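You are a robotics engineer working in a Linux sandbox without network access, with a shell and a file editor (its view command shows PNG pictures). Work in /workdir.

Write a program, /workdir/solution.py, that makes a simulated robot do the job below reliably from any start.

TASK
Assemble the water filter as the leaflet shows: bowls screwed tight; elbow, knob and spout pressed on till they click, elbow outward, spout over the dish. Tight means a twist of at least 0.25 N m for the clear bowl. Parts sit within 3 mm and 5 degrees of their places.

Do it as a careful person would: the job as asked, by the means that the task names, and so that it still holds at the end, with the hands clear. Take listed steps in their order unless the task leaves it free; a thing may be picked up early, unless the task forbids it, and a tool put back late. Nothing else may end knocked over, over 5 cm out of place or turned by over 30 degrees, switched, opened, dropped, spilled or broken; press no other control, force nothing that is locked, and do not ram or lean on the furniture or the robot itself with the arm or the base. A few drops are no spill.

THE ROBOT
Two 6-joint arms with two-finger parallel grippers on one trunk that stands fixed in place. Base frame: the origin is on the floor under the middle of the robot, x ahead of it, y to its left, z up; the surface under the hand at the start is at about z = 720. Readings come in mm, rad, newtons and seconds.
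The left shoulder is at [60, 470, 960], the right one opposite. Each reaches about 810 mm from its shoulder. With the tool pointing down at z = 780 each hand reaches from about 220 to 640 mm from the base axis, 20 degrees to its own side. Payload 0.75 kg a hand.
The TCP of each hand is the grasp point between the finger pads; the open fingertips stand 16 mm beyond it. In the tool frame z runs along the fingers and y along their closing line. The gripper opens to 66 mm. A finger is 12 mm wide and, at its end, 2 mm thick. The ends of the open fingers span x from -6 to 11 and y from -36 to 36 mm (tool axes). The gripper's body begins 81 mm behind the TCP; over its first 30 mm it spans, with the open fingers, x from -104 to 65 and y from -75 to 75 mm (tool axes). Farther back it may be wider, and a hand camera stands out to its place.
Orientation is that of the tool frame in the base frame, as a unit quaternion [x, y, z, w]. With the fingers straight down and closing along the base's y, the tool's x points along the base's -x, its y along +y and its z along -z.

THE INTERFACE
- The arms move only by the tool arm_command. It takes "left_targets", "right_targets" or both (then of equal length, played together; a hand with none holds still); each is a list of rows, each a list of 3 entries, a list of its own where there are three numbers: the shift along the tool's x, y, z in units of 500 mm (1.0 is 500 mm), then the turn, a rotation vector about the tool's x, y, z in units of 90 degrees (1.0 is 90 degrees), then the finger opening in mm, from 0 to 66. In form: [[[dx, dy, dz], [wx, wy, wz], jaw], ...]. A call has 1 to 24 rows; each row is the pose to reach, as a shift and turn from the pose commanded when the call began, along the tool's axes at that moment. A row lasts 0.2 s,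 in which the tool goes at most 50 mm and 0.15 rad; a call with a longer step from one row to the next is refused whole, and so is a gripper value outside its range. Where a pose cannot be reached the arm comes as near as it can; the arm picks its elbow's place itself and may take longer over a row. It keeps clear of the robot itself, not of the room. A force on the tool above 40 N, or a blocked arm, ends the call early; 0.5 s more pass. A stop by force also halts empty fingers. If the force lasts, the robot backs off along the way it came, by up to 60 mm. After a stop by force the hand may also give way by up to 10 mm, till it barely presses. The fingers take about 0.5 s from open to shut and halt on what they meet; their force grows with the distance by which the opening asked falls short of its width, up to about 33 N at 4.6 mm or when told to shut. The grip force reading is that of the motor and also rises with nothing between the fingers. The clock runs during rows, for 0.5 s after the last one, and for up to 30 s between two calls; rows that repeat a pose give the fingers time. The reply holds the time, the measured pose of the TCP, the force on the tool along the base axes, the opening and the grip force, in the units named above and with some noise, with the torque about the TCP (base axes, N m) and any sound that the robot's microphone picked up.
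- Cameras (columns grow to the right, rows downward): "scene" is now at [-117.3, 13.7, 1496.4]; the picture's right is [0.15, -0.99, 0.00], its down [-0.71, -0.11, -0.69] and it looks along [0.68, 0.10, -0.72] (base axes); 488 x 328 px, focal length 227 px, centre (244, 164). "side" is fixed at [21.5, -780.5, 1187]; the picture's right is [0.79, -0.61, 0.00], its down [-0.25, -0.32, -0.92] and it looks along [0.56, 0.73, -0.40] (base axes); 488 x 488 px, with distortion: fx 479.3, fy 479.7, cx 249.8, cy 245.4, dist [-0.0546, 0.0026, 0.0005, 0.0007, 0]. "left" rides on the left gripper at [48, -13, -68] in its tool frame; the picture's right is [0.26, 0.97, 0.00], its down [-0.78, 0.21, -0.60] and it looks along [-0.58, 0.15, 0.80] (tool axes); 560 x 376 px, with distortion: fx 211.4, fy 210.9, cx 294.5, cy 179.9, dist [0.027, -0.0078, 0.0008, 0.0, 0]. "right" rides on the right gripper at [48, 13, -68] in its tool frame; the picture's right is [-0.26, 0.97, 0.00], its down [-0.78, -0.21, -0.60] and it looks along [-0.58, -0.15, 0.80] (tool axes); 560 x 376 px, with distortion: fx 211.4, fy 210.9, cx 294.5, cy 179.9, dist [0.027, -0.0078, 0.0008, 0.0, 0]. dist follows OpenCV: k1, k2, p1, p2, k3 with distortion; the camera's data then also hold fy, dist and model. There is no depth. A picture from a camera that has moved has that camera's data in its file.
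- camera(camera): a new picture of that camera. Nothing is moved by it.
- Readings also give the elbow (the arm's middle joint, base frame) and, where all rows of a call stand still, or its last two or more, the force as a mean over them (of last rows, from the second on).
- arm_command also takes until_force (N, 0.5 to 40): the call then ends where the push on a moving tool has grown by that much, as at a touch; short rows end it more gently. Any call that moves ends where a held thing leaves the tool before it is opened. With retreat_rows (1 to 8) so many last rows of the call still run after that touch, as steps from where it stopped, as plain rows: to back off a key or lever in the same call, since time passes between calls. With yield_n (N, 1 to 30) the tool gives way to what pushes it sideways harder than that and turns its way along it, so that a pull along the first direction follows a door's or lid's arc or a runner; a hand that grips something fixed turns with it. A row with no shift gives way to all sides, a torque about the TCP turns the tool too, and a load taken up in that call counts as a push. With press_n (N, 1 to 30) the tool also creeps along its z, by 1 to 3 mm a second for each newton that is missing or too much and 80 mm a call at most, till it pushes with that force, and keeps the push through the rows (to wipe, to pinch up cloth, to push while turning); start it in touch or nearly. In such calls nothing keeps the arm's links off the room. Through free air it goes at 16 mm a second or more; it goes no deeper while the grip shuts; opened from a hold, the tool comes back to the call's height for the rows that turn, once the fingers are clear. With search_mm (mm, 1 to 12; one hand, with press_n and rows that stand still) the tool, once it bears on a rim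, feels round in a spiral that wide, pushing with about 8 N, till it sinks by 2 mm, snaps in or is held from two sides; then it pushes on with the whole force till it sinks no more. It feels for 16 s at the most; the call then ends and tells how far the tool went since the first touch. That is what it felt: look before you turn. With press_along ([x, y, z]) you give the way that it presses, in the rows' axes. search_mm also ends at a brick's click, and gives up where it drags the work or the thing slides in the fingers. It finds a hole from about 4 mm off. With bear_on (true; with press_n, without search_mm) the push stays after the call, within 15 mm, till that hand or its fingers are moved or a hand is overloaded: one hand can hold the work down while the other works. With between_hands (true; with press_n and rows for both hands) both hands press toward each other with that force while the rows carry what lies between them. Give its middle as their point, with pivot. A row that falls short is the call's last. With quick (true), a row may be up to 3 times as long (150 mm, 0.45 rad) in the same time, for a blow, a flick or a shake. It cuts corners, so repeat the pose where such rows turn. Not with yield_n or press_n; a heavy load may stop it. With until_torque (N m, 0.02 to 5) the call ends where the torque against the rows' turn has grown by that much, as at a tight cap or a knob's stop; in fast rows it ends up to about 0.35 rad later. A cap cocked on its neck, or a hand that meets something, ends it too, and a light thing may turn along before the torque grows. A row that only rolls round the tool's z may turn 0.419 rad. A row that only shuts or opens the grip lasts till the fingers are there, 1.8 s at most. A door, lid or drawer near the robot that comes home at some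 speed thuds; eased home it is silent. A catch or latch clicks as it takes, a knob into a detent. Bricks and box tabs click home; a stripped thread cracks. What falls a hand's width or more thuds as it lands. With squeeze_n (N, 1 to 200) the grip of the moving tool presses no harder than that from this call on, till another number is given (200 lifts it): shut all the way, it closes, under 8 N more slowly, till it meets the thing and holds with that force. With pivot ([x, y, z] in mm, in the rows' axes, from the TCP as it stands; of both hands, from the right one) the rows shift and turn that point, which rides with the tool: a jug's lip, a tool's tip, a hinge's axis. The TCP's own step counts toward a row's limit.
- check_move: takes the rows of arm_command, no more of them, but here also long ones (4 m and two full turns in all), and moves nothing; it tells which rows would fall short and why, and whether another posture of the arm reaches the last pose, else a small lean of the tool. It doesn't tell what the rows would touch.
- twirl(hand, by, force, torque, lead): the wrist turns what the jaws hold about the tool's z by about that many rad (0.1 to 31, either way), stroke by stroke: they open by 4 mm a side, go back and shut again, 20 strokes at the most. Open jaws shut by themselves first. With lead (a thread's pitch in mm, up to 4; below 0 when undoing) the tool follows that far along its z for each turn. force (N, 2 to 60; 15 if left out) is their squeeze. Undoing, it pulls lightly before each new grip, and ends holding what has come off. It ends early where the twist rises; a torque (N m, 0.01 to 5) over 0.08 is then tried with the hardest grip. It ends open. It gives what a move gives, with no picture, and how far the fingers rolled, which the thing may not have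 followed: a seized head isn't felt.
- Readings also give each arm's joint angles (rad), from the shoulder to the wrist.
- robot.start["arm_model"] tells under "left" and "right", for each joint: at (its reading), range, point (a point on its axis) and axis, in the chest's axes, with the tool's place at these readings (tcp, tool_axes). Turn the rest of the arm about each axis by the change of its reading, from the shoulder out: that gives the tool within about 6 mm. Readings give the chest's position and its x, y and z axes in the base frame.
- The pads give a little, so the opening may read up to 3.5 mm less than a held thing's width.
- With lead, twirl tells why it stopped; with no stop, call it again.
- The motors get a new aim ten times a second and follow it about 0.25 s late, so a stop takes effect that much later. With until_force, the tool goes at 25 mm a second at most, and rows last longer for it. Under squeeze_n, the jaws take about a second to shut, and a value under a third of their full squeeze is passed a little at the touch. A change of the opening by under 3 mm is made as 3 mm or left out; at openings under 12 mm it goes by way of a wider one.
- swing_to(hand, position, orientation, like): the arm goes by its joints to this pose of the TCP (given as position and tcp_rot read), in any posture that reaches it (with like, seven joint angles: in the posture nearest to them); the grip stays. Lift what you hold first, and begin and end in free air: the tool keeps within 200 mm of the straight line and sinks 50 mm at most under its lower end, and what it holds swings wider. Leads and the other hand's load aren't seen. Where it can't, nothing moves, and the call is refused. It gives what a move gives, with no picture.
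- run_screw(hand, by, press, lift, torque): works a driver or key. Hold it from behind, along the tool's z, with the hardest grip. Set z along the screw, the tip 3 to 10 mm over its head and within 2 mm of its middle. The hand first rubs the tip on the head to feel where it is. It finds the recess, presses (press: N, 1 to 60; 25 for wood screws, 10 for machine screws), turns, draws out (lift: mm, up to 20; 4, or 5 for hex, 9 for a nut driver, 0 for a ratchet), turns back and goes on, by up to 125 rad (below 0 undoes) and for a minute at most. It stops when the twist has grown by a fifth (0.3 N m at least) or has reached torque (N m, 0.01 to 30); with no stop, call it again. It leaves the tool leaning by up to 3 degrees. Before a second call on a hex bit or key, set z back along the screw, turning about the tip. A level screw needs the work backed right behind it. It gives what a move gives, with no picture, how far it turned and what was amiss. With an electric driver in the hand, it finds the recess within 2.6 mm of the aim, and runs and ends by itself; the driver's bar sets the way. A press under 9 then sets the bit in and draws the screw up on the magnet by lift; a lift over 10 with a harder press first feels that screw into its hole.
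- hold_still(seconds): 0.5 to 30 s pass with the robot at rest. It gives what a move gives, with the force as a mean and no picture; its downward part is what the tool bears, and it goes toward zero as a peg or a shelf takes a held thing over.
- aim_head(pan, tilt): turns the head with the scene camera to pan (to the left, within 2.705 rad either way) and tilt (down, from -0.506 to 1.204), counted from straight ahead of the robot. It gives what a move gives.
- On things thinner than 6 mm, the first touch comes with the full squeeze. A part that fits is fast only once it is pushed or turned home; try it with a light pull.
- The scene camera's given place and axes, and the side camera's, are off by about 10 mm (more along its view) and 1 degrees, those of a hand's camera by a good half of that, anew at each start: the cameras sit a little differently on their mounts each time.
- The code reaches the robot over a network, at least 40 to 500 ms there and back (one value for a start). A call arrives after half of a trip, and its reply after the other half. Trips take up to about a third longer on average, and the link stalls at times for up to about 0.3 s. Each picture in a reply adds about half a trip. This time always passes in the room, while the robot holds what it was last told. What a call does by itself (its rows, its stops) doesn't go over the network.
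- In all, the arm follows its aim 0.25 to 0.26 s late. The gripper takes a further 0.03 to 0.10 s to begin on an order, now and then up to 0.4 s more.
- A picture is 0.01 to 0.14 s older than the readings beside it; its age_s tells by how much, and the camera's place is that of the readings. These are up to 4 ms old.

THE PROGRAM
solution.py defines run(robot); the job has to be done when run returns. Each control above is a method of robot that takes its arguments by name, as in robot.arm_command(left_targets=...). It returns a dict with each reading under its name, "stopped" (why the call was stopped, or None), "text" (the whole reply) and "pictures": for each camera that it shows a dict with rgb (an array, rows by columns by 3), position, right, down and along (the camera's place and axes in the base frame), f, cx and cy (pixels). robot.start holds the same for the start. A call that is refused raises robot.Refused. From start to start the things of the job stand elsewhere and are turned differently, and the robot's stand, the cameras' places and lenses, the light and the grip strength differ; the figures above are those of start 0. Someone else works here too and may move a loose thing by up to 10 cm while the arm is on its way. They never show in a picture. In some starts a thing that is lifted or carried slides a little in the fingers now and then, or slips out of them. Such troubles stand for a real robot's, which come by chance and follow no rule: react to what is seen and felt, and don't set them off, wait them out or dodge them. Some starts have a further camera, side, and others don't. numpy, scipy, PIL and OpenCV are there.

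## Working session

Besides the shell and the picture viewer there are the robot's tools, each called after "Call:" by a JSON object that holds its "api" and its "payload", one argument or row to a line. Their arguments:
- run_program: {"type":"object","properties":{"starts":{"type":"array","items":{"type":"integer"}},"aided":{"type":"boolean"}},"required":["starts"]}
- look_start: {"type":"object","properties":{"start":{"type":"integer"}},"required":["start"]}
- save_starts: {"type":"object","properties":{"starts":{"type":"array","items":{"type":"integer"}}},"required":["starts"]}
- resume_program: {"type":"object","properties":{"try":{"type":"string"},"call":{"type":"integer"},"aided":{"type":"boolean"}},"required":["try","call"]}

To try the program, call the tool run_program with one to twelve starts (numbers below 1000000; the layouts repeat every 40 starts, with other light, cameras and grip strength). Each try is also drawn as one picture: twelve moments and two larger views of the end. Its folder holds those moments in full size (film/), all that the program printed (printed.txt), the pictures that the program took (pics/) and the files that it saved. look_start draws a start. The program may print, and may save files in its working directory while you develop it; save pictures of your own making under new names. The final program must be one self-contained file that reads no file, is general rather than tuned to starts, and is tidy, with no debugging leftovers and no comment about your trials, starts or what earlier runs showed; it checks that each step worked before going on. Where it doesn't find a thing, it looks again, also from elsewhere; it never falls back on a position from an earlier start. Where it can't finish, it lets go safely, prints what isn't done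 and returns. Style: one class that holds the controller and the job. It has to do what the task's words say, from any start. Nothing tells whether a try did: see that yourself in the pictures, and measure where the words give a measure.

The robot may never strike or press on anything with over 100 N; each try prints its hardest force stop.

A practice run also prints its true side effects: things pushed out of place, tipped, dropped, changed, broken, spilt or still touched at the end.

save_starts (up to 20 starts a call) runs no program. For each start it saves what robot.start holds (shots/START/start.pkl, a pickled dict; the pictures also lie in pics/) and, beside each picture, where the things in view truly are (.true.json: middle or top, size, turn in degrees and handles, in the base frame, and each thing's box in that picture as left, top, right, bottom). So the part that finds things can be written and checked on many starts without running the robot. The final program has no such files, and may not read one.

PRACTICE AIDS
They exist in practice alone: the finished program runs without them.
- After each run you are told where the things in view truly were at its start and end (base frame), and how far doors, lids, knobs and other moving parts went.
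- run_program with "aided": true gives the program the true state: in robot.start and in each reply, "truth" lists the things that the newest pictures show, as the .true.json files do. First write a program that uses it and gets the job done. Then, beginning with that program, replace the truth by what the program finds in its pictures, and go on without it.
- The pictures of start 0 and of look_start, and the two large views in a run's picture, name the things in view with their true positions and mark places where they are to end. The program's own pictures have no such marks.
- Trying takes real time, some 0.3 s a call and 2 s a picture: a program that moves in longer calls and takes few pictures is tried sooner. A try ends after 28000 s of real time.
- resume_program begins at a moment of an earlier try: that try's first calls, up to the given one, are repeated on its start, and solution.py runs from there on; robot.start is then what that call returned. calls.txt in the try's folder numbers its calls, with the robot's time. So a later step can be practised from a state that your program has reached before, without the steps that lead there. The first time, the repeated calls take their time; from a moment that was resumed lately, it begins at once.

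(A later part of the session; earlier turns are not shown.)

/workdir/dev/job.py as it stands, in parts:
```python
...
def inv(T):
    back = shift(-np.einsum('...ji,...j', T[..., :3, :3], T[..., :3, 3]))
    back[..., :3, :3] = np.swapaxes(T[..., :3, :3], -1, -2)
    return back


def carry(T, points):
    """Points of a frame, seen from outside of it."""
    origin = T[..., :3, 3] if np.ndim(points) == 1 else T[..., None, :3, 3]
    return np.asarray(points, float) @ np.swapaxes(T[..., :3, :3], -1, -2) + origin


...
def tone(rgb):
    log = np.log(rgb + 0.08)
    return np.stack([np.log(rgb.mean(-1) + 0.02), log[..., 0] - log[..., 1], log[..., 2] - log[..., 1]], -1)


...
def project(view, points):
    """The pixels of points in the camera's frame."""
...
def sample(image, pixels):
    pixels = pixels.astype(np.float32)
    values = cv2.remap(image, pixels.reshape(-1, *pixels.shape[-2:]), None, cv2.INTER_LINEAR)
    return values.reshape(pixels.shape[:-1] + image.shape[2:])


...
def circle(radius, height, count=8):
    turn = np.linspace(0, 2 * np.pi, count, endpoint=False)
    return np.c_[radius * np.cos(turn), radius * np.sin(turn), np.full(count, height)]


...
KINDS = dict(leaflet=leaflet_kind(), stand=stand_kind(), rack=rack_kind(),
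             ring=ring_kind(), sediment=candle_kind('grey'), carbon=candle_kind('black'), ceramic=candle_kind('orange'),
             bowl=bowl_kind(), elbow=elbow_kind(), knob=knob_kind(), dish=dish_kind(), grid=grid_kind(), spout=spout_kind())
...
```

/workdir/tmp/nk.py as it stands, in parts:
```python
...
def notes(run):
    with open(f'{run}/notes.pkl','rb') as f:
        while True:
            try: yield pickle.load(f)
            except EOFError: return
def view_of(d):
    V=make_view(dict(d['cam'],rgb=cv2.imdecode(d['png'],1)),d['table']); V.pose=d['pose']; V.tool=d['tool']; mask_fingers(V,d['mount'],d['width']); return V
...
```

```bash
cd /workdir && cat dev/src/g_handle.py | sed -n 1,300p
```

```text
    # ------------------------------------------------------------ taking and putting

    def screens(self, thing):
        """The shapes that may hide a thing, or the base, from a camera."""
        near = [(other.kind.form, other.pose) for other in self.things
                if other is not thing and other.pose is not None and other.name != 'ring']
        return near + ([(BASE.form, self.base)] if thing else [])

    def refit(self, views, thing, guess, mm, degrees, reaches):
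        """Fits a resting thing that may be off by mm sideways and upward, and by degrees of tilt and yaw."""
        known = belief(np.repeat(mm, (2, 1)), np.repeat(degrees, (2, 1)), inv(guess) @ shift(guess[:3, 3]))
        return fit(views, thing.kind.form, guess, known, reaches, self.screens(thing))

    def grip(self, move):
        """Looks at a thing from ever closer and grips it."""
        arm, thing, hold = move.arm, move.thing, move.grip
        arm.jaw, thing.in_doubt = opening_for(move.width), True
        height, tilt = dict(spout=(1.3, 1), elbow=(1.5, 4), ring=(4, 4)).get(thing.name, (1.5, 1.5))
        self.travel(arm, self.solve(arm, thing.pose @ hold @ shift(-STAND_OFF * Z)))
        for back, slide, reaches in ((25, 10, (14, 8, 5, 3, 2)), (0, 3, (6, 3, 2))):
            view = self.look(arm)
            result = self.refit([view], thing, thing.pose, (slide if thing.seat is None else 1.5, height), (tilt, slide), reaches)
            self.note('close', thing.name, result.share, result.count, untwist(inv(thing.pose) @ result.pose) * [1, 1, 1, 57, 57, 57], view=view, fits=[result])
            if result.share < thing.kind.clarity:
                raise Trouble(f'the {thing.name} is not where it was')
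            thing.pose = result.pose
            if thing.name in SQUAT and len(thing.tried) > 1 and not back and wrong_way_up(view, thing.kind, thing.pose):
                thing.pose, thing.in_doubt = thing.pose @ thing.kind.flip, False
                raise Trouble(f'the {thing.name} lies the other way round')
            if back:
                self.glide(arm, thing.pose @ hold @ shift(-back * Z))
        goal = thing.pose @ hold
        too_low = max(TABLE + 1 - carry(goal, hand_balls(arm.side, arm.jaw)[:, :3])[:, 2].min(), 0)
        goal[2, 3] += too_low
        try:
            self.arrive(arm, goal, 8 * Z, goal[:3, 2], 0.9)
        except OutOfReach:
            if norm((self.tool(arm) - goal)[:3, 3]) > move.width / 3:
                raise
        if too_low > 2:
            self.press(arm, 1, 4)
        self.set_jaw(arm, 0, squeeze_n=200)
        self.note('gripped', self.reading(arm, 'width'), self.reading(arm, 'grasp_force'))
        if not max(move.width - 7, 1.5) < self.reading(arm, 'width') < move.width + 1.8:
            raise Trouble(f'the fingers missed the {thing.name}')
        if thing.kind.symmetric and move.width > 15:  # Just as firm, but the jaws won't snap shut and topple it if it slips.
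            arm.jaw = self.reading(arm, 'width') - 5.5
        pose = inv(self.tool(arm)) @ thing.pose
        pose[1, 3] -= carry(pose @ hold, PAD)[1]
        arm.load = NS(thing=thing, pose=pose, width=move.width, origin=self.tool(arm), floor=bottom(thing.kind.room, thing.pose))

    def is_gripping(self, arm):
        return self.reading(arm, 'width') > 1.5 and self.reading(arm, 'grasp_force') > 10

    def check_load(self, arm):
        """Sees how the load sits between the pads, where it may have slid or swung."""
        load, view = arm.load, self.look(arm)
        if not (self.is_gripping(arm) and load.width - 7 < view.width < load.width + 4):
            raise Trouble(f'the {load.thing.name} has slipped')
        guess, pads, kind = view.tool @ load.pose, inv(load.pose) @ shift(PAD), load.thing.kind
        if load.thing.name == 'spout' and load.thing.seat is not None:
            yaws = np.radians(np.arange(-14, 15, 2))[:, None]
            result = fit_arc([view], kind, guess @ spin(2, yaws), 0.5 * np.abs(yaws))
            load.seen = result.merit > 0.5
        else:
            mm, degrees = ((2, 0.4, 2), (2, 3, 1.5)) if load.thing.name == 'spout' else ((3, 0.4, 3), (1.5, 5, 1.5))
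            known = belief(mm, degrees, pads)
            results = [fit([view], kind.form, guess, known, reaches) for reaches in ((4, 3, 2), (16, 9, 5, 3, 2))]
            result, enough = max(results, key=lambda result: result.count), min(kind.clarity, 0.4)
            if result.share < enough and load.thing.name not in ('spout', 'ring'):
                result = fit([view], kind.form, guess, belief((10, 0.4, 10), (1.5, 20, 1.5), pads), (30, 22, 16, 9, 5, 3, 2))
            elif load.thing.name == 'elbow':
                result = fit([view], kind.form, result.pose, known, (4, 3, 2))
            load.seen = result.share > enough
        self.note('held', load.thing.name, result.share, result.count, untwist(inv(guess) @ result.pose) * [1, 1, 1, 57, 57, 57], self.reading(arm, 'width'), view=view, fits=[result])
        if load.seen:
            load.pose = inv(view.tool) @ result.pose
        load.thing.pose = view.tool @ load.pose
        return view

    def check_swing(self, arm):
        """Sees from the other hand how the spout has swung between the pads, since their own camera looks along that swing.

        Tells whether to go on: not if the spout is missing from a clear view, unless new grips have not helped.
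        """
        load, view = arm.load, self.look(self.arms[arm.side > 0])
        guess, hinge = self.tool(arm) @ load.pose, inv(load.pose) @ shift(PAD) @ spin(0, np.pi / 2)
        swings = np.radians(np.arange(-44, 45, 2))[:, None]
        yaws, slides = mesh(np.radians(np.arange(-15, 16, 3)), range(-10, 11, 2))
        starts = guess @ hinge @ spin(2, swings) @ inv(hinge) @ spin(2, yaws) @ shift(np.outer(slides, Z))
        doubts = 0.2 * np.abs(swings) + 0.15 * np.abs(yaws) + np.abs(slides) / 300
        result = fit_arc([view], load.thing.kind, starts, doubts, self.screens(load.thing))
        swing = untwist(inv(guess @ hinge) @ result.pose @ hinge)[5]
        self.note('swing', result.merit, result.share, np.degrees(swing), untwist(inv(guess) @ result.pose) * [1, 1, 1, 57, 57, 57], view=view, fits=[result], extra=dict(guess=guess, hinge=hinge))
        seen = result.merit > 0.65
        if seen:
            load.pose = load.pose @ hinge @ spin(2, swing) @ inv(hinge)
        return seen or visibility(view, carry(guess, load.thing.kind.room.balls[:, :3])) < 0.7 or len(load.thing.tried) > 4

    def watch(self, arm):
        """Brings the other hand to where it sees what this one holds."""
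        other, tool = self.arms[arm.side > 0], self.tool(arm)
        other.jaw, arm.load.thing.pose = 66.0, tool @ arm.load.pose
        target = carry(arm.load.thing.pose, [20, 0, 60])
        tour = self.viewpoints(other, target[None], 12, (190, 380), 1.3)
        if tour:
            sights = target - (self.tool(other, np.array(tour)) @ other.mount)[:, :3, 3]
            with suppress(OutOfReach):
                self.travel(other, tour[np.argmax(norm(cross(sights, cross(tool[:3, 1], Z))) / dot(sights, sights))])
        if not self.check_swing(arm):
            raise Trouble('the spout does not show where it should in the fingers')

    def track_base(self, *views):
        """Follows the base, which slides under a light push, and all that sits on it. Returns its pose as the views have it."""
        result = fit(views, BASE.form, self.base, belief((4, 4, 2), (0.4, 0.4, 0.8)), (10, 6, 3, 2), self.screens(None))
        in_sight = sum(len(edges.points) for edges in result.edges)
        if len(views) == 1 and (in_sight < 25 or in_sight < 90 and 0.25 < result.share < 0.7):
            self.note('weak base', in_sight, result.share)
            return self.base
        if result.share < 0.7:
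            starts = [*self.base @ shift(circle(16, 0, 6))] + ([self.spot_base(views)] if len(views) > 1 else [])
            known = belief((15, 15, 2), (0.4, 0.4, 4))
            results = [fit(views, BASE.form, start, known, (24, 16, 10, 6, 3, 2), self.screens(None)) for start in starts]
            result = max([result] + [other for other in results if other.count > 35], key=lambda result: result.merit)
        self.note('base', result.share, result.count, untwist(inv(self.base) @ result.pose) * [1, 1, 1, 57, 57, 57], view=views[0], fits=[result])
        if result.share < 0.5:
            raise Trouble('the base is not where it was')
        before, self.base = self.base, shift([*result.pose[:2, 3], TABLE]) @ spin(2, yaw_of(result.pose))
        for thing in self.things:
            if thing.seat is not None:
                thing.pose = self.base @ inv(before) @ thing.pose
        return result.pose

    def hover(self, move):
        """Brings the load over where it is to go, and returns the tool pose that would put it there."""
        arm, kind, to_seat = move.arm, move.thing.kind, move.stopover is None
        place, stands_spout = self.base @ move.seat if to_seat else move.stopover, to_seat and move.thing.name == 'spout'
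        if kind.symmetric or stands_spout:
            place = frame(place[:3, 3], place[:3, 2], (move.put @ arm.load.pose)[:3, 0])
        seat, above = inv(self.base) @ place, shift((kind.rise if to_seat else LIFT) * Z)
        self.travel(arm, self.solve(arm, above @ place @ inv(arm.load.pose)))
        if stands_spout:
            self.watch(arm)
        view = self.check_load(arm)
        goal = (self.track_base(view) @ seat if to_seat else place) @ inv(arm.load.pose)
        if stands_spout:
            mouth, leans = shift(arm.load.pose[:3, 3]), np.radians([0, 4, -4, 8, -8])
            goals = goal @ mouth @ spin(1, leans) @ inv(mouth)
            costs = self.pose_costs(arm, goals, move.width, kind.rise, self.obstacles([move.thing])) + 40 * np.abs(leans)
            if costs.min() > 14:
                raise Trouble('the spout has swung too far in the fingers')
            goal = goals[costs.argmin()]
        self.glide(arm, above @ goal)
        return goal

    def back_off(self, arm, way):
        self.glide(arm, shift(way) @ self.tool(arm))
        self.swing(arm, self.joints(arm))

    def release(self, arm):
        load, arm.load = arm.load, None
        load.thing.pose = self.tool(arm) @ load.pose
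        self.set_jaw(arm, opening_for(load.width))
        self.back_off(arm, -STAND_OFF * self.tool(arm)[:3, 2])

    def set_down(self, arm, goal):
        """Lowers the load till it bears, and lets go."""
        self.arrive(arm, shift(8 * Z) @ goal, arm.load.pose[:3, 3], -Z, 2)
        self.press(arm, 4, 7)
        self.release(arm)

    def feel_peg(self, arm, goal):
        """Sets the spout's rim on top of its peg, which tells how far it is from the camera. Returns the goal, set right."""
        load, seat, aside = arm.load, goal @ arm.load.pose, unit(goal[:3, 1] * [1, 1, 0])
        aside *= np.copysign(6.5, aside @ self.base[:3, :3] @ (X - Y))
        self.arrive(arm, shift(aside + 22 * Z) @ goal, load.pose[:3, 3], -Z, 1.2)
        self.press(arm, 3, 9)
        tool = self.tool(arm)
        sight, error = unit((tool @ (load.pose - arm.mount))[:3, 3]), PEG_TOP - DECK - (tool @ load.pose - seat)[2, 3]
        self.note('felt', error, sight, (tool @ load.pose - seat)[:3, 3] - aside, self.reading(arm, 'wrist_force'))
        self.back_off(arm, (9 if error < 11 else 25) * Z)
        if error >= 11:
            raise Trouble('the spout has missed its peg')
        way = 16 * sight[2] * sight + Z
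        load.pose = inv(tool) @ shift(error * way / way[2]) @ tool @ load.pose
        return seat @ inv(load.pose)

    def lower_in(self, move):
        """Lowers the load into its seat or onto its peg, feeling round for it if it stops on the rim.

        That may twist a small part in the fingers, so it is then taken anew, and the spout is after any miss.
        """
        arm, kind, spout = move.arm, move.thing.kind, move.thing.name == 'spout'
        entered, axes = kind.drop + max(kind.mouth / 2, 4) - 2 * (move.thing.name == 'grid'), []

        def offset():
            self.note('lowered', move.thing.name, untwist(inv(seat) @ self.tool(arm) @ arm.load.pose) * [1, 1, 1, 57, 57, 57], self.reading(arm, 'wrist_force'), self.reply['stopped'])
            return (self.tool(arm) @ arm.load.pose - seat)[:3, 3]

        for _ in range(1 if spout else 3):
            goal = self.hover(move)
            seat = goal @ arm.load.pose
            axes.append(arm.load.pose[:3, 2])
            if move.thing.name in PRESS_FITS and angle(axes[0], axes[-1]) > 0.12:
                raise Trouble(f'the {move.thing.name} has swung in the fingers')
            if spout:
                goal = self.feel_peg(arm, goal)
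            self.arrive(arm, shift((kind.mouth + (4 if spout else 7)) * Z) @ goal, arm.load.pose[:3, 3], -Z)
            self.glide(arm, shift((kind.mouth - 3) * Z - offset()) @ self.tool(arm), 4)
            self.press(arm, 4, 9 if spout else 6)
            for _ in range(1 + spout):
                if entered - 2 * spout < offset()[2] < kind.mouth + 14:
                    self.press(arm, 4, 7, search_mm=4)
            upright = not spout or self.check_swing(arm) and (self.tool(arm) @ arm.load.pose)[2, 2] > 0.97
            if move.thing.fast or upright and offset()[2] < entered and norm(offset()[:2]) < (7 if spout else 10):
                return
            self.back_off(arm, (kind.rise - offset()[2]) * Z)
        raise Blocked(f'the {move.thing.name} does not go into its seat')

    def shove(self, things):
        """Pushes one of these parts out of a place where no hand can take it."""
        for thing in things:
            thing.in_doubt = True
        for shove in filter(None, map(self.plan_shove, things)):
            arm, start, way = shove.arm, shove.start, shove.way
            self.note('shove', shove.thing.name, arm.name, shove.cost, start[:3, 3], way)
            arm.jaw = opening_for(0)
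            self.travel(arm, self.solve(arm, start @ shift(-STAND_OFF * Z)))
            self.arrive(arm, start, TIP, start[:3, 2], 2)
            self.glide(arm, shift(way) @ start, 8, until_force=12)
            shove.thing.pose = shift(way) @ shove.thing.pose
            self.back_off(arm, -10 * unit(way) - STAND_OFF * start[:3, 2])
            return
        raise Trouble(f'no hand can bring the {things[0].name} to its seat')

    # ------------------------------------------------------------ the joints of the filter

    def hook_ring(self, move):
        """Hooks the ring's far side over the neck, draws it snug, levels it and lets it fall."""
        arm, goal = move.arm, self.hover(move)
        centre = (goal @ arm.load.pose)[:3, 3]
        held = unit((carry(goal, PAD) - centre) * [1, 1, 0])
        far = frame(centre - 25 * held, Z, held)
        stages = [far @ shift([-slack, 0, NECK_TOP - DECK + height]) @ spin(1, -tilt) @ inv(far) @ goal
                  for tilt, height, slack in ((HOOK, 5, 2.5), (HOOK, -4.5, 2.5), (HOOK, -4.5, -3), (0.62 * HOOK, -4.3, -4))]
        self.arrive(arm, stages[0], arm.load.pose[:3, 3], -Z)
        for stage in stages[1:]:
            self.glide(arm, stage, 3)
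            self.note('hook', untwist(inv(far) @ self.tool(arm) @ inv(goal) @ far) * [1, 1, 1, 57, 57, 57] - [0, 0, NECK_TOP - DECK, 0, 0, 0], self.reading(arm, 'wrist_force'))
        self.relax(arm)
        arm.load = None
        self.set_jaw(arm, 16)
        self.work_loose(arm)
        self.back_off(arm, 20 * Z)

    def work_loose(self, arm):
        """Raises the fingers off a ring. If one is pinched between ring and neck, the hand is rocked till it is free."""
        start = self.tool(arm)
        for attempt in range(7):
            self.glide(arm, shift(20 * Z) @ start)
            self.note('raised', (self.tool(arm) - start)[:3, 3], self.reading(arm, 'wrist_force'))
            if self.tool(arm)[2, 3] > start[2, 3] + 12 and self.reading(arm, 'wrist_force')[2] > -4 - attempt / 3:
                return
            rocking = shift(TIP) @ spin(1, 0.25 * np.sin(np.linspace(0, 2 * np.pi, 17)[1:])) @ shift(-TIP)
            self.send(arm, joints_for(arm.root, links(arm.root, arm.aim)[-1] @ rocking))
            self.note('rocked', (self.tool(arm) - start)[:3, 3], self.reading(arm, 'wrist_force'))
            self.relax(arm)
        raise Trouble('a finger is caught in the ring')

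    def wipe_ring(self, ring, pose):
        """Wipes the high side of a cocked ring off the neck's rim with the shut fingertips.

        If the ring has slid away, its low side is pushed up to the neck instead.
        """
        out = unit(-pose[:3, 2] * [1, 1, 0])
        low = (pose[:3, 3] - ring.pose[:3, 3] - 25 * out) * [1, 1, 0]
        start, way = 25.5 * out + (NECK_TOP - DECK + 8) * Z, 6 * out
        if norm(low) > 30.5:
            start, way = low + 6 * unit(low) + 9 * Z, 26 * unit(low) - low
        spot = frame(ring.pose[:3, 3] + start, Z, way)
        lean, aside, roll = np.radians(mesh((-10, 0, 10, 20, 30), (-30, -15, 0, 15, 30), (0, 180)))
        poses = spot @ spin(0, aside) @ pointing(np.zeros(3), 0, lean, roll) @ shift(-TIP)
        arm, tool = self.best_pose(poses, 3 * np.abs(aside) + 6 * np.abs(lean - 0.1), 0, ring)
        arm.jaw, base = 0.0, self.base
        self.travel(arm, self.solve(arm, shift(30 * Z) @ tool))
        self.arrive(arm, self.track_base(self.look(arm)) @ inv(base) @ tool, TIP, -Z)
        self.press(arm, 3, 4)
        self.note('wipe', carry(inv(spot) @ self.tool(arm), TIP), self.reading(arm, 'wrist_force'))
        self.press(arm, 3, 8, aside=way)
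        self.note('wipe', carry(inv(spot) @ self.tool(arm), TIP), self.reading(arm, 'wrist_force'))
        self.back_off(arm, LIFT * Z + 4 * unit(start * [1, 1, 0]))

    def press_home(self, thing):
        """Takes a part that stands on its peg, turns it toward its place and, once there, presses it on."""
        move = self.plan_turn(thing)
        self.note('turn', move.arm.name, move.cost, np.degrees(move.yaws[[0, -1]]), np.degrees(angle((thing.pose @ move.grip)[:3, 2], -Z)), move.arrives)
        self.grip(move)
        arm, load = move.arm, move.arm.load
        load.origin, as_gripped, eased = None, load.pose, shift((thing.pose[2, 3] - TABLE - DECK + 3) * Z)
```

```bash
cd /workdir && cat dev/src/g_handle.py | sed -n 301,600p
```

```text
        if not (thing.pressed and abs(move.yaws[0]) < 0.06):
            yaws = spin(2, np.linspace(*move.yaws[[0, -1]], 5 * len(move.yaws)))
            self.follow(arm, self.solve(arm, eased @ self.base @ thing.seat @ yaws @ inv(load.pose)), 10)
            for look in range(3 * move.arrives):
                load.pose = as_gripped
                seat = self.track_base(self.check_load(arm)) @ thing.seat @ yaws[-1]
                if look and abs(yaw_of(inv(seat) @ thing.pose)) < np.radians(1.5):
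                    break
                self.settle(arm, eased @ seat @ inv(load.pose), PAD, Z, 1.2)
        if move.arrives:
            self.press(arm, 4, 4)
            self.note('lowered', thing.name, untwist(inv(self.base @ thing.seat) @ self.tool(arm) @ load.pose) * [1, 1, 1, 57, 57, 57], self.reading(arm, 'wrist_force'))
            self.push_till_click(arm)
            thing.pressed = thing.name == 'spout'
        self.release(arm)
        thing.in_doubt = False

    def screw(self, bowl):
        """Runs a bowl down its thread, stroke by stroke, and tightens it. The light grip slips at the thread's end."""
        arm, stroke = self.stroke_for(bowl)
        arm.jaw, turned, twists = 66.0, 0.0, [0.0]
        self.travel(arm, self.solve(arm, shift(35 * Z) @ self.base @ bowl.seat @ stroke[0]))
        sinking = shift(np.outer(np.linspace(0, 1 + PITCH * len(stroke) / 36, len(stroke)), -Z))
        while turned < 5 and len(twists) < 12:
            seat = self.track_base(self.look(arm)) @ bowl.seat
            self.glide(arm, seat @ stroke[0], 8)
            self.settle(arm, seat @ stroke[0], 8 * Z, Z, 1.2)
            self.set_jaw(arm, 0, squeeze_n=12)
            if not 45 < self.reading(arm, 'width') < 56:
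                self.set_jaw(arm, 66)
                break
            stopped = self.follow(arm, self.solve(arm, seat @ sinking @ stroke)[1:], until_torque=0.14)
            count = norm(untwist(inv(seat @ stroke) @ self.tool(arm))[:, 3:]).argmin()
            turned += max(count, 1) / 36
            self.note('stroke', turned, self.twist_felt(arm), self.reading(arm, 'wrist_force'), self.reading(arm, 'width'), bool(stopped))
            if stopped or self.twist_felt(arm) > 0.2:
                twists.append(self.tighten(arm))
            bowl.fast = max(twists) > TIGHT or sum(value > TIGHT_ENOUGH for value in twists) > 2
            self.set_jaw(arm, 66)
            if bowl.fast:
                print(f'A bowl is tight: the wrist read {max(twists):.2f} N m.')
                break
            self.follow(arm, self.solve(arm, seat @ stroke[count::-1]))
        self.back_off(arm, LIFT * Z)

    def tighten(self, arm):
        """Turns on about the bowl's axis in small steps with the full grip. Returns the greatest twist that was kept up."""
        self.set_jaw(arm, 0, squeeze_n=200)
        best = 0.0
        for count in range(24):
            before, T = self.twist_felt(arm), links(arm.root, arm.aim)[-1]
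            step = np.clip(0.8 * GIVE[5] * (TIGHT + 0.06 + 0.01 * count - before), 0.002, 0.012)
            T[:3, :3] = spin(2, -step)[:3, :3] @ T[:3, :3]
            self.send(arm, np.tile(joints_for(arm.root, T), (3, 1)))
            self.note('tighten', self.twist_felt(arm), self.joints(arm)[5] * 57, self.reading(arm, 'wrist_force'), self.reading(arm, 'moment'))
            best = max(best, (before + self.twist_felt(arm)) / 2)
            if best > TIGHT or count > 10 and best < 0.2:
                break
        return best

    def inspect(self, thing):
        """Sees how a thing lies at its seat, from several sides unless a first look from above can tell and is good.

        Tells whether it is in its place, and its pose if it is there at all.
        """
        kind, others, yaw = thing.kind, self.screens(thing), yaw_of(inv(self.base @ thing.seat) @ thing.pose)
        starts, known = [UPRIGHT], belief((1, 1, 4), (1.5, 1.5, 10))
        if thing.name == 'ring':
            starts, known = [UPRIGHT, *COCKED], belief(1, 1.5)
        elif thing.name == 'elbow':
            starts = spin(2, yaw + np.radians([0] if thing.fast else np.arange(-24, 25, 8)))
        for again in [True] if thing.name in ('dish', 'grid', 'spout') else [False, True]:
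            away = np.add((130, 190), kind.middle[2] / 2)
            views = self.views_of(carry(thing.pose, kind.middle), 3, away=away) if again else [self.look(self.last_arm)]
            seat = self.track_base(*views) @ thing.seat
            if thing.name == 'spout':
                starts = seat @ LEANS @ spin(2, np.radians(np.arange(0, 360, 2)))[:, None]
                result = fit_arc(views, kind, starts, 0.15 * angle(LEANS[:, :3, 2], Z), others)
            else:
                results = [fit(views, kind.form, seat @ start, known, (6, 4, 3, 2), others) for start in starts]
                result = max(results, key=lambda result: result.merit)
            error = untwist(inv(seat) @ result.pose)
            self.note('inspect', thing.name, result.share, result.count, error * [1, 1, 1, 57, 57, 57], view=views[0], fits=[result])
            error[2] = max(error[2], error[2] / 2)  # Nothing can lie below its seat.
            seen = result.merit > 0.78 if thing.name == 'spout' else result.share > kind.clarity and result.count > 15
            mm, degrees = (3, 5) if thing.fast else (2.5, 4)
            seated = seen and norm(error[:3]) < mm and norm(error[3:5 if kind.symmetric else 6]) < np.radians(degrees)
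            if seated or again:
                return seated, result.pose if seen else None

    # ------------------------------------------------------------ the job

    def carry_out(self, move):
        """Takes a thing and leaves it in its seat or at a stopover."""
        arm, thing = move.arm, move.thing
        self.note('move', thing.name, arm.name, move.cost, np.degrees(angle((thing.pose @ move.grip)[:3, 2], -Z)), np.degrees(angle(move.put[:3, 2], -Z)), move.width, move.stopover is None)
        thing.tried.append((arm, thing.pose @ move.grip))
        self.grip(move)
        self.glide(arm, shift(self.lift_for(thing) * Z) @ self.tool(arm))
        between_pads = carry(inv(arm.load.pose), PAD)
        self.check_load(arm)
        if len(thing.tried) < 4 and not (arm.load.seen and norm(carry(arm.load.pose, between_pads) - PAD) < 12):
            raise Trouble(f'the {thing.name} does not show where it should in the fingers')
        if move.stopover is not None:
            self.set_down(arm, self.hover(move))
            thing.pose = move.stopover
        else:
            if thing.name == 'ring':
                self.hook_ring(move)
            else:
                self.lower_in(move)
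                arm.load.origin = None
                if thing.name == 'knob' or thing.name == 'elbow' and move.width < 25:
                    self.push_till_click(arm)
                self.release(arm)
            self.assume_seated(thing, move.seat)
        thing.in_doubt = False

    def assume_seated(self, thing, seat):
        place = self.base @ seat
        thing.seat, thing.pose = seat, place if thing.kind.symmetric else frame(place[:3, 3], Z, thing.pose[:3, 0])

    def free_seats(self, name):
        return [seat for part, seat in STEPS if part == name and not any(thing.seat is seat for thing in self.things)]

    def finish(self, thing):
        """Works on a thing that was left in its seat. Tells whether it is done; if it has to be taken anew, it loses its seat."""
        if thing.name == 'bowl' and not thing.fast:
            self.screw(thing)
        seated, pose = self.inspect(thing)
        if thing.fast or seated and thing.name not in PRESS_FITS + ('bowl',):
            if not seated:
                print(f'The {thing.name} is fast, but does not look quite in its place.')
            return True
        if pose is None:
            thing.seat, thing.in_doubt = None, True
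        elif thing.name == 'ring':
            self.wipe_ring(thing, pose)
        elif thing.name in PRESS_FITS:
            thing.pose = pose
            self.press_home(thing)
        elif not seated:
            thing.seat, thing.pose = None, pose
        return False

    def put_back(self, arm):
        """Sets the load down where it was taken or, if there is no way there, right below the hand."""
        load = arm.load
        goal = shift(max(load.floor - bottom(load.thing.kind.room, load.origin @ load.pose), 0) * Z) @ load.origin
        try:
            self.travel(arm, self.solve(arm, shift(LIFT * Z) @ goal))
        except OutOfReach:
            for _ in range(3):
                self.press(arm, 3, 24)
            self.release(arm)
        else:
            self.set_down(arm, goal)

    def free_hands(self):
        """Puts back what a hand still carries, and draws the hands out from among the parts."""
        for arm in self.arms:
            if arm.load and arm.load.origin is not None and self.is_gripping(arm):
                self.put_back(arm)
            arm.load = None
            if self.tool(arm)[2, 3] < TABLE + 190:
                self.set_jaw(arm, opening_for(self.reading(arm, 'width')))
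                self.back_off(arm, 15 * Z - 30 * self.tool(arm)[:3, 2])

    def review(self):
        """Looks over the table, and puts in doubt each loose part that does not show where it was."""
        views = [view for arm in self.arms for view in self.overview(arm, 1.0)]
        for thing in self.things:
            if thing.name in dict(STEPS) and thing.seat is None and thing.pose is not None:
                near = self.nearest_views(views, thing.kind.room, thing.pose)
                thing.in_doubt |= self.refit(near, thing, thing.pose, (3, 1.5), (1.5, 3), (4, 3, 2)).share < 0.42

    def recover(self, mishaps):
        """Frees the hands, and finds the base and all that is in doubt. What was lost over its seat may lie in it."""
        self.free_hands()
        self.track_base(*self.views_of(self.base[:3, 3], 3, 80, (220, 300)))
        if mishaps and isinstance(mishaps[-1], Blocked):
            self.review()
        for thing in self.things:
            if thing.in_doubt and thing.seat is None:
                below = [seat for seat in self.free_seats(thing.name) if mishaps and thing.pose is not None
                         and norm((self.base @ seat - thing.pose)[:2, 3]) < 22]
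                if below:
                    self.assume_seated(thing, below[0])
                else:
                    self.seek(thing)
            thing.in_doubt = False

    def persist(self, attempt, *arguments):
        """Repeats an attempt till it tells of success, setting things right after each mishap."""
        mishaps = []
        for _ in range(16):
            try:
                if self.things and mishaps or any(thing.in_doubt for thing in self.things):
                    self.recover(mishaps)
                if attempt(*arguments):
                    return
                mishaps = []
            except (Trouble, self.robot.Refused) as mishap:
                self.note('trouble', mishap)
                print(f'Mishap: {mishap}.')
                mishaps.append(mishap)
                if len(mishaps) > 5:
                    break
        raise Trouble(mishaps[-1] if mishaps else 'it would not go')

    def loose(self, name):
        """The parts of a kind that are still to be fitted, as far as they can be found."""
        things = [thing for thing in self.named(name) if thing.seat is None]
        if all(thing.pose is None for thing in things):
            self.survey(things)
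        if all(thing.pose is None for thing in things):
            raise Trouble(f'the {name} is nowhere to be seen')
        return [thing for thing in things if thing.pose is not None]

    def fit_part(self, name, seat):
        """Takes a step of the leaflet one stage on. Tells whether it is done."""
        for thing in self.things:
            if thing.seat is seat:
                return self.finish(thing)
        things = self.loose(name)
        move = self.next_move(things, seat)
        if move:
            self.carry_out(move)
        else:
            self.shove(things)
        return False

    def clear_early(self, thing):
        """Moves a part that the growing filter would shut in to a roomier place, while it can still be reached."""
        if thing.pose is None or distance(BASE.room, carry(inv(self.base) @ thing.pose, thing.kind.middle)) > 130:
            return True
        cost = self.plan(thing, *self.outlook(thing)).cost
        move = self.plan(thing, *self.outlook(thing), early=True) if cost > 4.5 else None
        if move and move.cost < cost - 1:
            self.carry_out(move)
        return True

    def prepare(self):
        """Calibrates the arms and finds all that stands on the table."""
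        views = self.calibrate()
        self.things = [NS(name=name, kind=KINDS[name], pose=None, seat=None, fast=False, pressed=False, in_doubt=False, tried=[])
                       for name in [*KINDS] + 2 * ['ring', 'bowl']]
        self.survey(self.things, views)
        self.unseen = []
        return True

    def withdraw(self):
        """Sets down what a hand still carries and takes both hands clear."""
        with suppress(Trouble, self.robot.Refused):
            self.free_hands()
        for arm in self.arms:
            with suppress(Trouble, self.robot.Refused):
                self.travel(arm, arm.home)

    def assemble(self):
        """Does the leaflet's steps in their order, as far as they can be done."""
        to_do = list(STEPS)
        try:
            self.persist(self.prepare)
            for thing in self.things:
                if thing.name in MOVABLE:
                    self.persist(self.clear_early, thing)
            while to_do:
                self.persist(self.fit_part, *to_do[0])
                to_do[:1] = [(thing.name, thing.seat) for thing in self.things
                             if thing.name in PRESS_FITS and thing.seat is not None and not thing.fast]
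            print('The filter is assembled.')
        except Trouble as trouble:
            print(f'Stopped: {trouble}. Not fitted: {", ".join(name for name, _ in to_do)}.')
        self.withdraw()


def run(robot):
    FilterAssembly(robot).assemble()
```

```bash
cd /workdir && cat dev/src/e_find.py; cat tmp/nk.py
```

```text
    # ------------------------------------------------------------ finding things

    def named(self, name):
        return [thing for thing in self.things if thing.name == name]

    @staticmethod
    def nearest_views(views, room, pose, count=4):
        """The views that show most of a thing, from closest by."""
        points = carry(pose, room.balls[:, :3])
        worth = [visibility(view, points) ** 2 / norm(view.pose[:3, 3] - points.mean(0)) for view in views]
        return [views[i] for i in np.argsort(worth)[::-1][:count] if worth[i] > 0] or views[:1]

    def may_rest(self, thing, pose, slack):
        """Whether this place is not taken by anything else."""
        kind = thing.kind
        if min(norm((carry(pose, kind.middle) - arm.root)[:2]) for arm in self.arms) > 800 and thing.name != 'leaflet':
            return False
        for other in self.things:
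            if other is not thing and other.pose is not None:
                apart = 100 if {thing.name, other.name} == {'rack', 'stand'} else 25 * (other.name == thing.name)
                if norm(carry(other.pose, other.kind.middle) - carry(pose, kind.middle)) < apart:
                    return False
        cores = [foot + axis * length / 2 for foot, axis, length, _, bore in kind.room.rounds if not bore]
        points = carry(pose, np.vstack([kind.room.balls[:, :3], kind.probes[0][2]] + cores))
        points[:, 2] = np.maximum(points[:, 2], TABLE)
        return self.gaps(points, 0, self.obstacles([thing])).min() > -slack

    def candidates(self, thing, views, table, count):
        """Fits of a thing at its likeliest places, the best first. What has been carried may also have come down on the base."""
        kind, found, results = thing.kind, [], []
        rests, levels = kind.rests[:1] if thing.name in SQUAT else kind.rests, [(0, self.table)]
        leeway = dict(spout=6, elbow=5, ring=4).get(thing.name, 1.5)
        if thing.tried and thing.name in MOVABLE:
            levels += [(high[2], outline_of(self.base, low, high)) for low, high in BASE.room.boxes]
            if thing.name in SQUAT:
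                rests, leeway, count = kind.rests, 5, 3
        for rest, (level, outline) in product(rests, levels):
            step = 360 if kind.symmetric and abs(rest[2, 2]) > 0.99 else 4 if np.ptp(kind.room.balls[:, :3]) > 130 else 15
            spots = match(table, kind, shift(level * Z) @ rest, np.radians(np.arange(0, 360, step)), 4 + count, outline)
            spots = [(score, pose) for score, pose in best_of(spots, 32) if self.may_rest(thing, pose, 10)]
            found += best_of(spots, 2 + 4 * count)
        found = best_of(found, 6 + 6 * count)
        if thing.name == 'spout':
            found += [(0.6, stand.pose @ ON_STAND) for stand in self.named('stand') if stand.pose is not None]
        for score, pose in found:
            near = self.nearest_views(views, kind.room, pose)
            result = self.refit(near, thing, pose, (10, leeway), (leeway, 10), (7, 5, 3, 2))
            result = self.refit(near, thing, result.pose, (10, leeway), (leeway, 10), (4, 3, 2))
            result.worth = result.count / (result.count / max(result.share, 0.01) + 15) + 0.5 * score
            results.append(result)
        return sorted(results, key=lambda result: -result.worth)

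    def locate(self, things, views, table):
        """Seeks these things on a chart of the views. Those not found are left without a pose."""
        for thing in things:
            thing.pose = None
        for name in KINDS:
            wanted = [thing for thing in things if thing.name == name]
            for result in self.candidates(wanted[0], views, table, len(wanted)) if wanted else ():
                if wanted and result.share > 0.42 and result.worth > 0.68 and self.may_rest(wanted[0], result.pose, 5):
                    self.note('found', name, result.worth, result.share, untwist(result.pose))
                    wanted.pop(0).pose = result.pose

    def viewpoints(self, arm, targets, count, away=(170, 260), lean=0.7):
        """Free and widely differing postures from which the hand's camera sees these targets."""
        targets = targets[self.random.integers(len(targets), size=900)]
        heading, tilt, roll, away = self.random.uniform((-1.0, -0.1, -1.2, away[0]), (1.0, lean, 1.2, away[1]), (900, 4)).T
        heading += np.arctan2(*(targets - arm.root).T[1::-1])
        q = self.solve(arm, pointing(targets, heading, tilt, roll) @ shift(away[:, None] * -Z))
        q = q[((q > LOW + 0.1) & (q < HIGH - 0.1)).all(1) & (np.abs(q[:, 5]) < 1.9) & (self.body_gap(arm, q) > 20)]
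        gap = self.clearance(arm, q, self.swept_balls(arm), self.in_the_way(arm))
        q = q[(gap > 20) & (self.tool(arm, q)[:, 2, 3] > TABLE + 140)]
        tour = [q[np.argmin(norm(q - np.median(q, 0)))]] if len(q) else []
        while 0 < len(tour) < count:
            tour.append(q[np.argmax(norm((q[:, None] - tour) * [3, 2, 2, 1, 1.5, 0.7]).min(1))])
        return tour

    def views_of(self, place, count, scatter=0.0, away=(170, 260)):
        """Views of a place by the hand on its side."""
        arm = min(self.arms, key=lambda arm: norm(arm.root - place))
        arm.jaw = 66.0
        return [self.look_from(arm, q) for q in self.viewpoints(arm, place + circle(scatter, 0), count, away)]

    def survey(self, things, views=None):
        """Seeks these things on the whole table, in new views as long as any is missing."""
        for _ in range(3):
            views = views or [view for arm in self.arms for view in self.overview(arm, 1.0)]
            table = chart(views)
            self.table = table_top(table) if self.table is None else self.table
            self.locate(things, views, table)
            things, views = [thing for thing in things if thing.pose is None], None
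            if not things:
                return

    def seek(self, thing):
        """Finds a thing again that is no longer where it was, close by or else anywhere."""
        if thing.pose is not None:
            place = np.r_[carry(thing.pose, thing.kind.middle)[:2], TABLE + 20]
            views = self.views_of(place, 4, 50, (200, 280))
            self.locate([thing], views, chart(views, place[:2] - 240, place[:2] + 240))
        if thing.pose is None:
            self.survey([thing])
import sys,glob; sys.path.insert(0,'/workdir/dev')
from harness import *
def notes(run):
    with open(f'{run}/notes.pkl','rb') as f:
        while True:
            try: yield pickle.load(f)
            except EOFError: return
def view_of(d):
    V=make_view(dict(d['cam'],rgb=cv2.imdecode(d['png'],1)),d['table']); V.pose=d['pose']; V.tool=d['tool']; mask_fingers(V,d['mount'],d['width']); return V
def ratio(view,kind,pose):
    facing,(marked,radius)=unit(carry(inv(pose),view.pose[:3,3])-kind.middle)[2],kind.mark
    disc=np.concatenate([circle(s*radius,kind.ends[int(facing>0)],24) for s in np.linspace(0.2,1,5)])
    px=project(view,carry(inv(view.pose)@pose,disc)); sh=sample(view.rgb,px)[sample(view.free,px)>0].mean(-1)
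    return (np.divide(*np.percentile(sh,(8,88))) if len(sh) else np.nan),facing,len(sh)
if __name__=='__main__':
  out={}
  for run in sorted(glob.glob('/workdir/runs/05[68]_*')+glob.glob('/workdir/runs/063_*')):
    if not os.path.exists(run+'/notes.pkl'): continue
    for d in notes(run):
        w=d['words']
        if w[0] in('close','held','inspect') and w[1] in SQUAT and w[2]>0.4:
            V=view_of(d); k=KINDS[w[1]]; g=d['fit']
            known=belief((3,3,1.5),(1.5,1.5,3)) if w[0]!='inspect' else belief((1,1,4),(1.5,1.5,10))
            r=fit([V],k.form,g,known,(6,3,2)); e=untwist(inv(g)@r.pose)
            out.setdefault((w[1],w[0]),[]).append([w[2],r.share,w[3],r.count,norm(e[:2]),e[2],np.degrees(norm(e[3:5])),*ratio(V,k,r.pose)])
  for key,A in sorted(out.items()):
    print(key,len(A),'oldshare share oldcount count dxy dz tilt ratio facing n'); print(np.nanpercentile(A,[0,5,50,95,100],axis=0))
```

```bash
cd /workdir && ls runs | tail -30; df -h . | tail -1; cat > tmp/dk.py <<'EOF'
import sys; sys.path.insert(0,'/workdir/tmp')
from nk import *
import job
rows=[]
for run in sorted(glob.glob('/workdir/runs/074_*')):
    if not os.path.exists(run+'/notes.pkl'): continue
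    for d in notes(run):
        w=d['words']
        if w[0] in('close','held','inspect') and w[1]=='dish':
            rows.append((run[-14:],d))
pickle.dump(rows,open('/workdir/tmp/dishrows.pkl','wb'))
for run,d in rows:
    V=view_of(d); k=KINDS['dish']; g=d['fit']
    rim=sample(V.rgb,project(V,carry(inv(V.pose)@g,circle(26.2,23.6,24))))
    out=sample(V.rgb,project(V,carry(inv(V.pose)@g,circle(31,23.6,24))))
    ins=sample(V.rgb,project(V,carry(inv(V.pose)@g,circle(21,23.6,24))))
    print(run,d['words'][0],round(d['words'][2],2),np.median(tone(rim),0).round(2),np.median(tone(out),0).round(2),np.median(tone(ins),0).round(2))
EOF
python3 tmp/dk.py
```

```text
059_start318
059_start319
060_start317
061_start317
062_start315
063_start240
063_start243
063_start245
063_start248
063_start251
063_start253
063_start256
063_start259
063_start264
063_start275
069_start251
070_start253
071_start248
072_start240
073_start248
074_start15
074_start18
074_start2003
074_start2012
074_start2019
074_start2085
074_start2095
074_start22
074_start259
074_start36
/dev/vda        252G  7.5G   74G  10% /
ns/074_start15 close 0.72 [-0.4  -0.04  0.04] [-0.48 -0.24 -0.18] [-1.26 -0.08  0.07]
ns/074_start15 close 0.63 [-0.56 -0.04  0.04] [-0.61 -0.24 -0.19] [-1.49 -0.12  0.08]
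ns/074_start15 held 0.84 [-0.76 -0.06  0.04] [-0.31 -0.17 -0.13] [-1.64 -0.12  0.1 ]
ns/074_start15 held 0.71 [-0.62 -0.06  0.05] [-0.32 -0.   -0.04] [-1.68 -0.12  0.1 ]
ns/074_start15 inspect 0.54 [-0.51 -0.04  0.04] [-0.03 -0.   -0.03] [-1.28 -0.09  0.07]
ns/074_start18 close 0.72 [-0.4  -0.04  0.02] [-0.38 -0.22 -0.19] [-1.19 -0.03  0.05]
ns/074_start18 close 0.88 [-0.55 -0.04  0.03] [-0.52 -0.22 -0.19] [-1.34 -0.03  0.05]
ns/074_start18 held 0.95 [-0.83 -0.04  0.04] [-0.48 -0.22 -0.19] [-1.61 -0.04  0.05]
ns/074_start18 held 0.8 [-0.82 -0.04  0.02] [-0.43 -0.05 -0.07] [-1.62 -0.03  0.04]
ns/074_start18 inspect 0.62 [-0.55 -0.03  0.02] [-0.16  0.01 -0.03] [-1.3  -0.04  0.05]
/074_start2003 close 0.79 [-0.4  -0.02  0.05] [-0.39 -0.21 -0.19] [-1.27 -0.01  0.07]
/074_start2003 close 0.86 [-0.57 -0.01  0.05] [-0.65 -0.22 -0.2 ] [-1.67 -0.    0.08]
/074_start2003 held 0.95 [-0.79  0.    0.06] [-0.48  0.01 -0.21] [-1.76 -0.01  0.07]
/074_start2003 held 0.83 [-0.67 -0.01  0.06] [-0.32 -0.02 -0.04] [-1.81 -0.02  0.07]
/074_start2003 inspect 0.61 [-0.54 -0.01  0.04] [-0.06  0.03 -0.01] [-1.39 -0.01  0.07]
/074_start2012 close 0.73 [-0.64 -0.04  0.02] [-0.63 -0.22 -0.19] [-1.45 -0.04  0.04]
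/074_start2012 close 0.88 [-0.68 -0.04  0.02] [-0.63 -0.22 -0.2 ] [-1.59 -0.04  0.05]
/074_start2012 held 0.96 [-0.86 -0.04  0.02] [-0.51 -0.23 -0.2 ] [-1.67 -0.05  0.05]
/074_start2012 held 0.85 [-0.82 -0.05  0.02] [-0.47 -0.1  -0.1 ] [-1.76 -0.05  0.03]
/074_start2012 inspect 0.62 [-0.58 -0.02  0.02] [-0.27  0.   -0.03] [-1.36 -0.03  0.04]
/074_start2019 close 0.34 [-0.42 -0.06  0.03] [-0.35 -0.2  -0.17] [-1.09 -0.02  0.04]
/074_start2019 close 0.45 [-0.8  -0.07  0.01] [-0.34 -0.18 -0.15] [-1.5  -0.01  0.03]
/074_start2019 close 0.34 [-0.86 -0.06  0.01] [-0.39 -0.18 -0.15] [-1.63 -0.02  0.05]
/074_start2019 close 0.37 [-0.27 -0.03  0.03] [-0.21 -0.19 -0.16] [-0.98 -0.02  0.04]
/074_start2019 close 0.33 [-0.88 -0.06  0.02] [-0.34 -0.17 -0.16] [-1.6  -0.02  0.04]
/074_start2019 close 0.62 [-0.44 -0.03  0.03] [-0.35 -0.22 -0.19] [-1.2  -0.03  0.04]
/074_start2019 close 0.71 [-0.55 -0.03  0.03] [-0.46 -0.22 -0.19] [-1.48 -0.02  0.05]
/074_start2019 held 0.95 [-0.82 -0.04  0.03] [-0.34 -0.23 -0.19] [-1.72 -0.07  0.04]
/074_start2019 held 0.76 [-0.61 -0.03  0.04] [-0.3   0.   -0.04] [-1.51 -0.05  0.05]
/074_start2019 inspect 0.45 [-0.47 -0.02  0.02] [ 0.06  0.01 -0.03] [-1.23 -0.02  0.06]
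/074_start2085 close 0.76 [-0.48 -0.04  0.04] [-0.49 -0.24 -0.19] [-1.33 -0.04  0.05]
/074_start2085 close 0.86 [-0.55 -0.04  0.04] [-0.49 -0.24 -0.19] [-1.44 -0.04  0.06]
/074_start2085 held 0.86 [-0.75 -0.04  0.04] [-0.33 -0.07 -0.2 ] [-1.64 -0.05  0.06]
/074_start2085 held 0.69 [-0.61 -0.05  0.04] [-0.22 -0.04 -0.05] [-1.49 -0.05  0.06]
/074_start2085 inspect 0.55 [-0.44 -0.04  0.04] [-0.07 -0.   -0.03] [-1.22 -0.04  0.05]
/074_start2095 close 0.82 [-0.46 -0.03  0.04] [-0.53 -0.25 -0.19] [-1.44 -0.08  0.08]
/074_start2095 close 0.85 [-0.45 -0.04  0.04] [-0.47 -0.24 -0.19] [-1.4  -0.08  0.08]
/074_start2095 held 0.97 [-0.65 -0.05  0.05] [-0.55 -0.11 -0.08] [-1.6  -0.09  0.1 ]
/074_start2095 held 0.81 [-0.51 -0.03  0.05] [-0.1  -0.01 -0.05] [-1.52 -0.09  0.08]
/074_start2095 inspect 0.68 [-0.45 -0.03  0.03] [-0.02  0.01 -0.04] [-1.41 -0.09  0.08]
ns/074_start22 close 0.86 [-0.4  -0.04  0.03] [-0.43 -0.24 -0.19] [-1.25 -0.07  0.07]
ns/074_start22 close 0.85 [-0.47 -0.04  0.04] [-0.42 -0.24 -0.2 ] [-1.38 -0.08  0.07]
ns/074_start22 held 0.95 [-0.8  -0.06  0.04] [-0.44 -0.22 -0.18] [-1.55 -0.1   0.07]
ns/074_start22 held 0.86 [-0.67 -0.05  0.04] [-0.41 -0.05 -0.04] [-1.59 -0.1   0.07]
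ns/074_start22 inspect 0.51 [-0.43 -0.03  0.03] [ 0.03  0.01 -0.03] [-1.14 -0.07  0.06]
s/074_start259 close 0.7 [-0.4  -0.03  0.04] [-0.37 -0.21 -0.18] [-1.23 -0.02  0.04]
s/074_start259 close 0.88 [-0.47 -0.03  0.04] [-0.4  -0.22 -0.19] [-1.44 -0.03  0.06]
s/074_start259 held 0.91 [-0.67 -0.03  0.04] [-0.3  -0.23 -0.19] [-1.59 -0.03  0.07]
s/074_start259 held 0.73 [-0.69 -0.03  0.04] [-0.42 -0.01 -0.04] [-1.58 -0.03  0.06]
s/074_start259 inspect 0.78 [-0.54 -0.02  0.03] [-0.12  0.01 -0.03] [-1.39 -0.02  0.05]
ns/074_start36 close 0.69 [-0.43 -0.04  0.04] [-0.37 -0.22 -0.18] [-1.36 -0.04  0.05]
ns/074_start36 close 0.82 [-0.56 -0.04  0.04] [-0.44 -0.22 -0.19] [-1.52 -0.04  0.07]
ns/074_start36 held 0.94 [-0.78 -0.04  0.05] [-0.31 -0.23 -0.19] [-1.66 -0.04  0.07]
ns/074_start36 held 0.79 [-0.69 -0.04  0.05] [-0.32 -0.03 -0.04] [-1.52 -0.03  0.07]
ns/074_start36 inspect 0.65 [-0.47 -0.03  0.03] [-0.17  0.   -0.03] [-1.27 -0.03  0.06]
```

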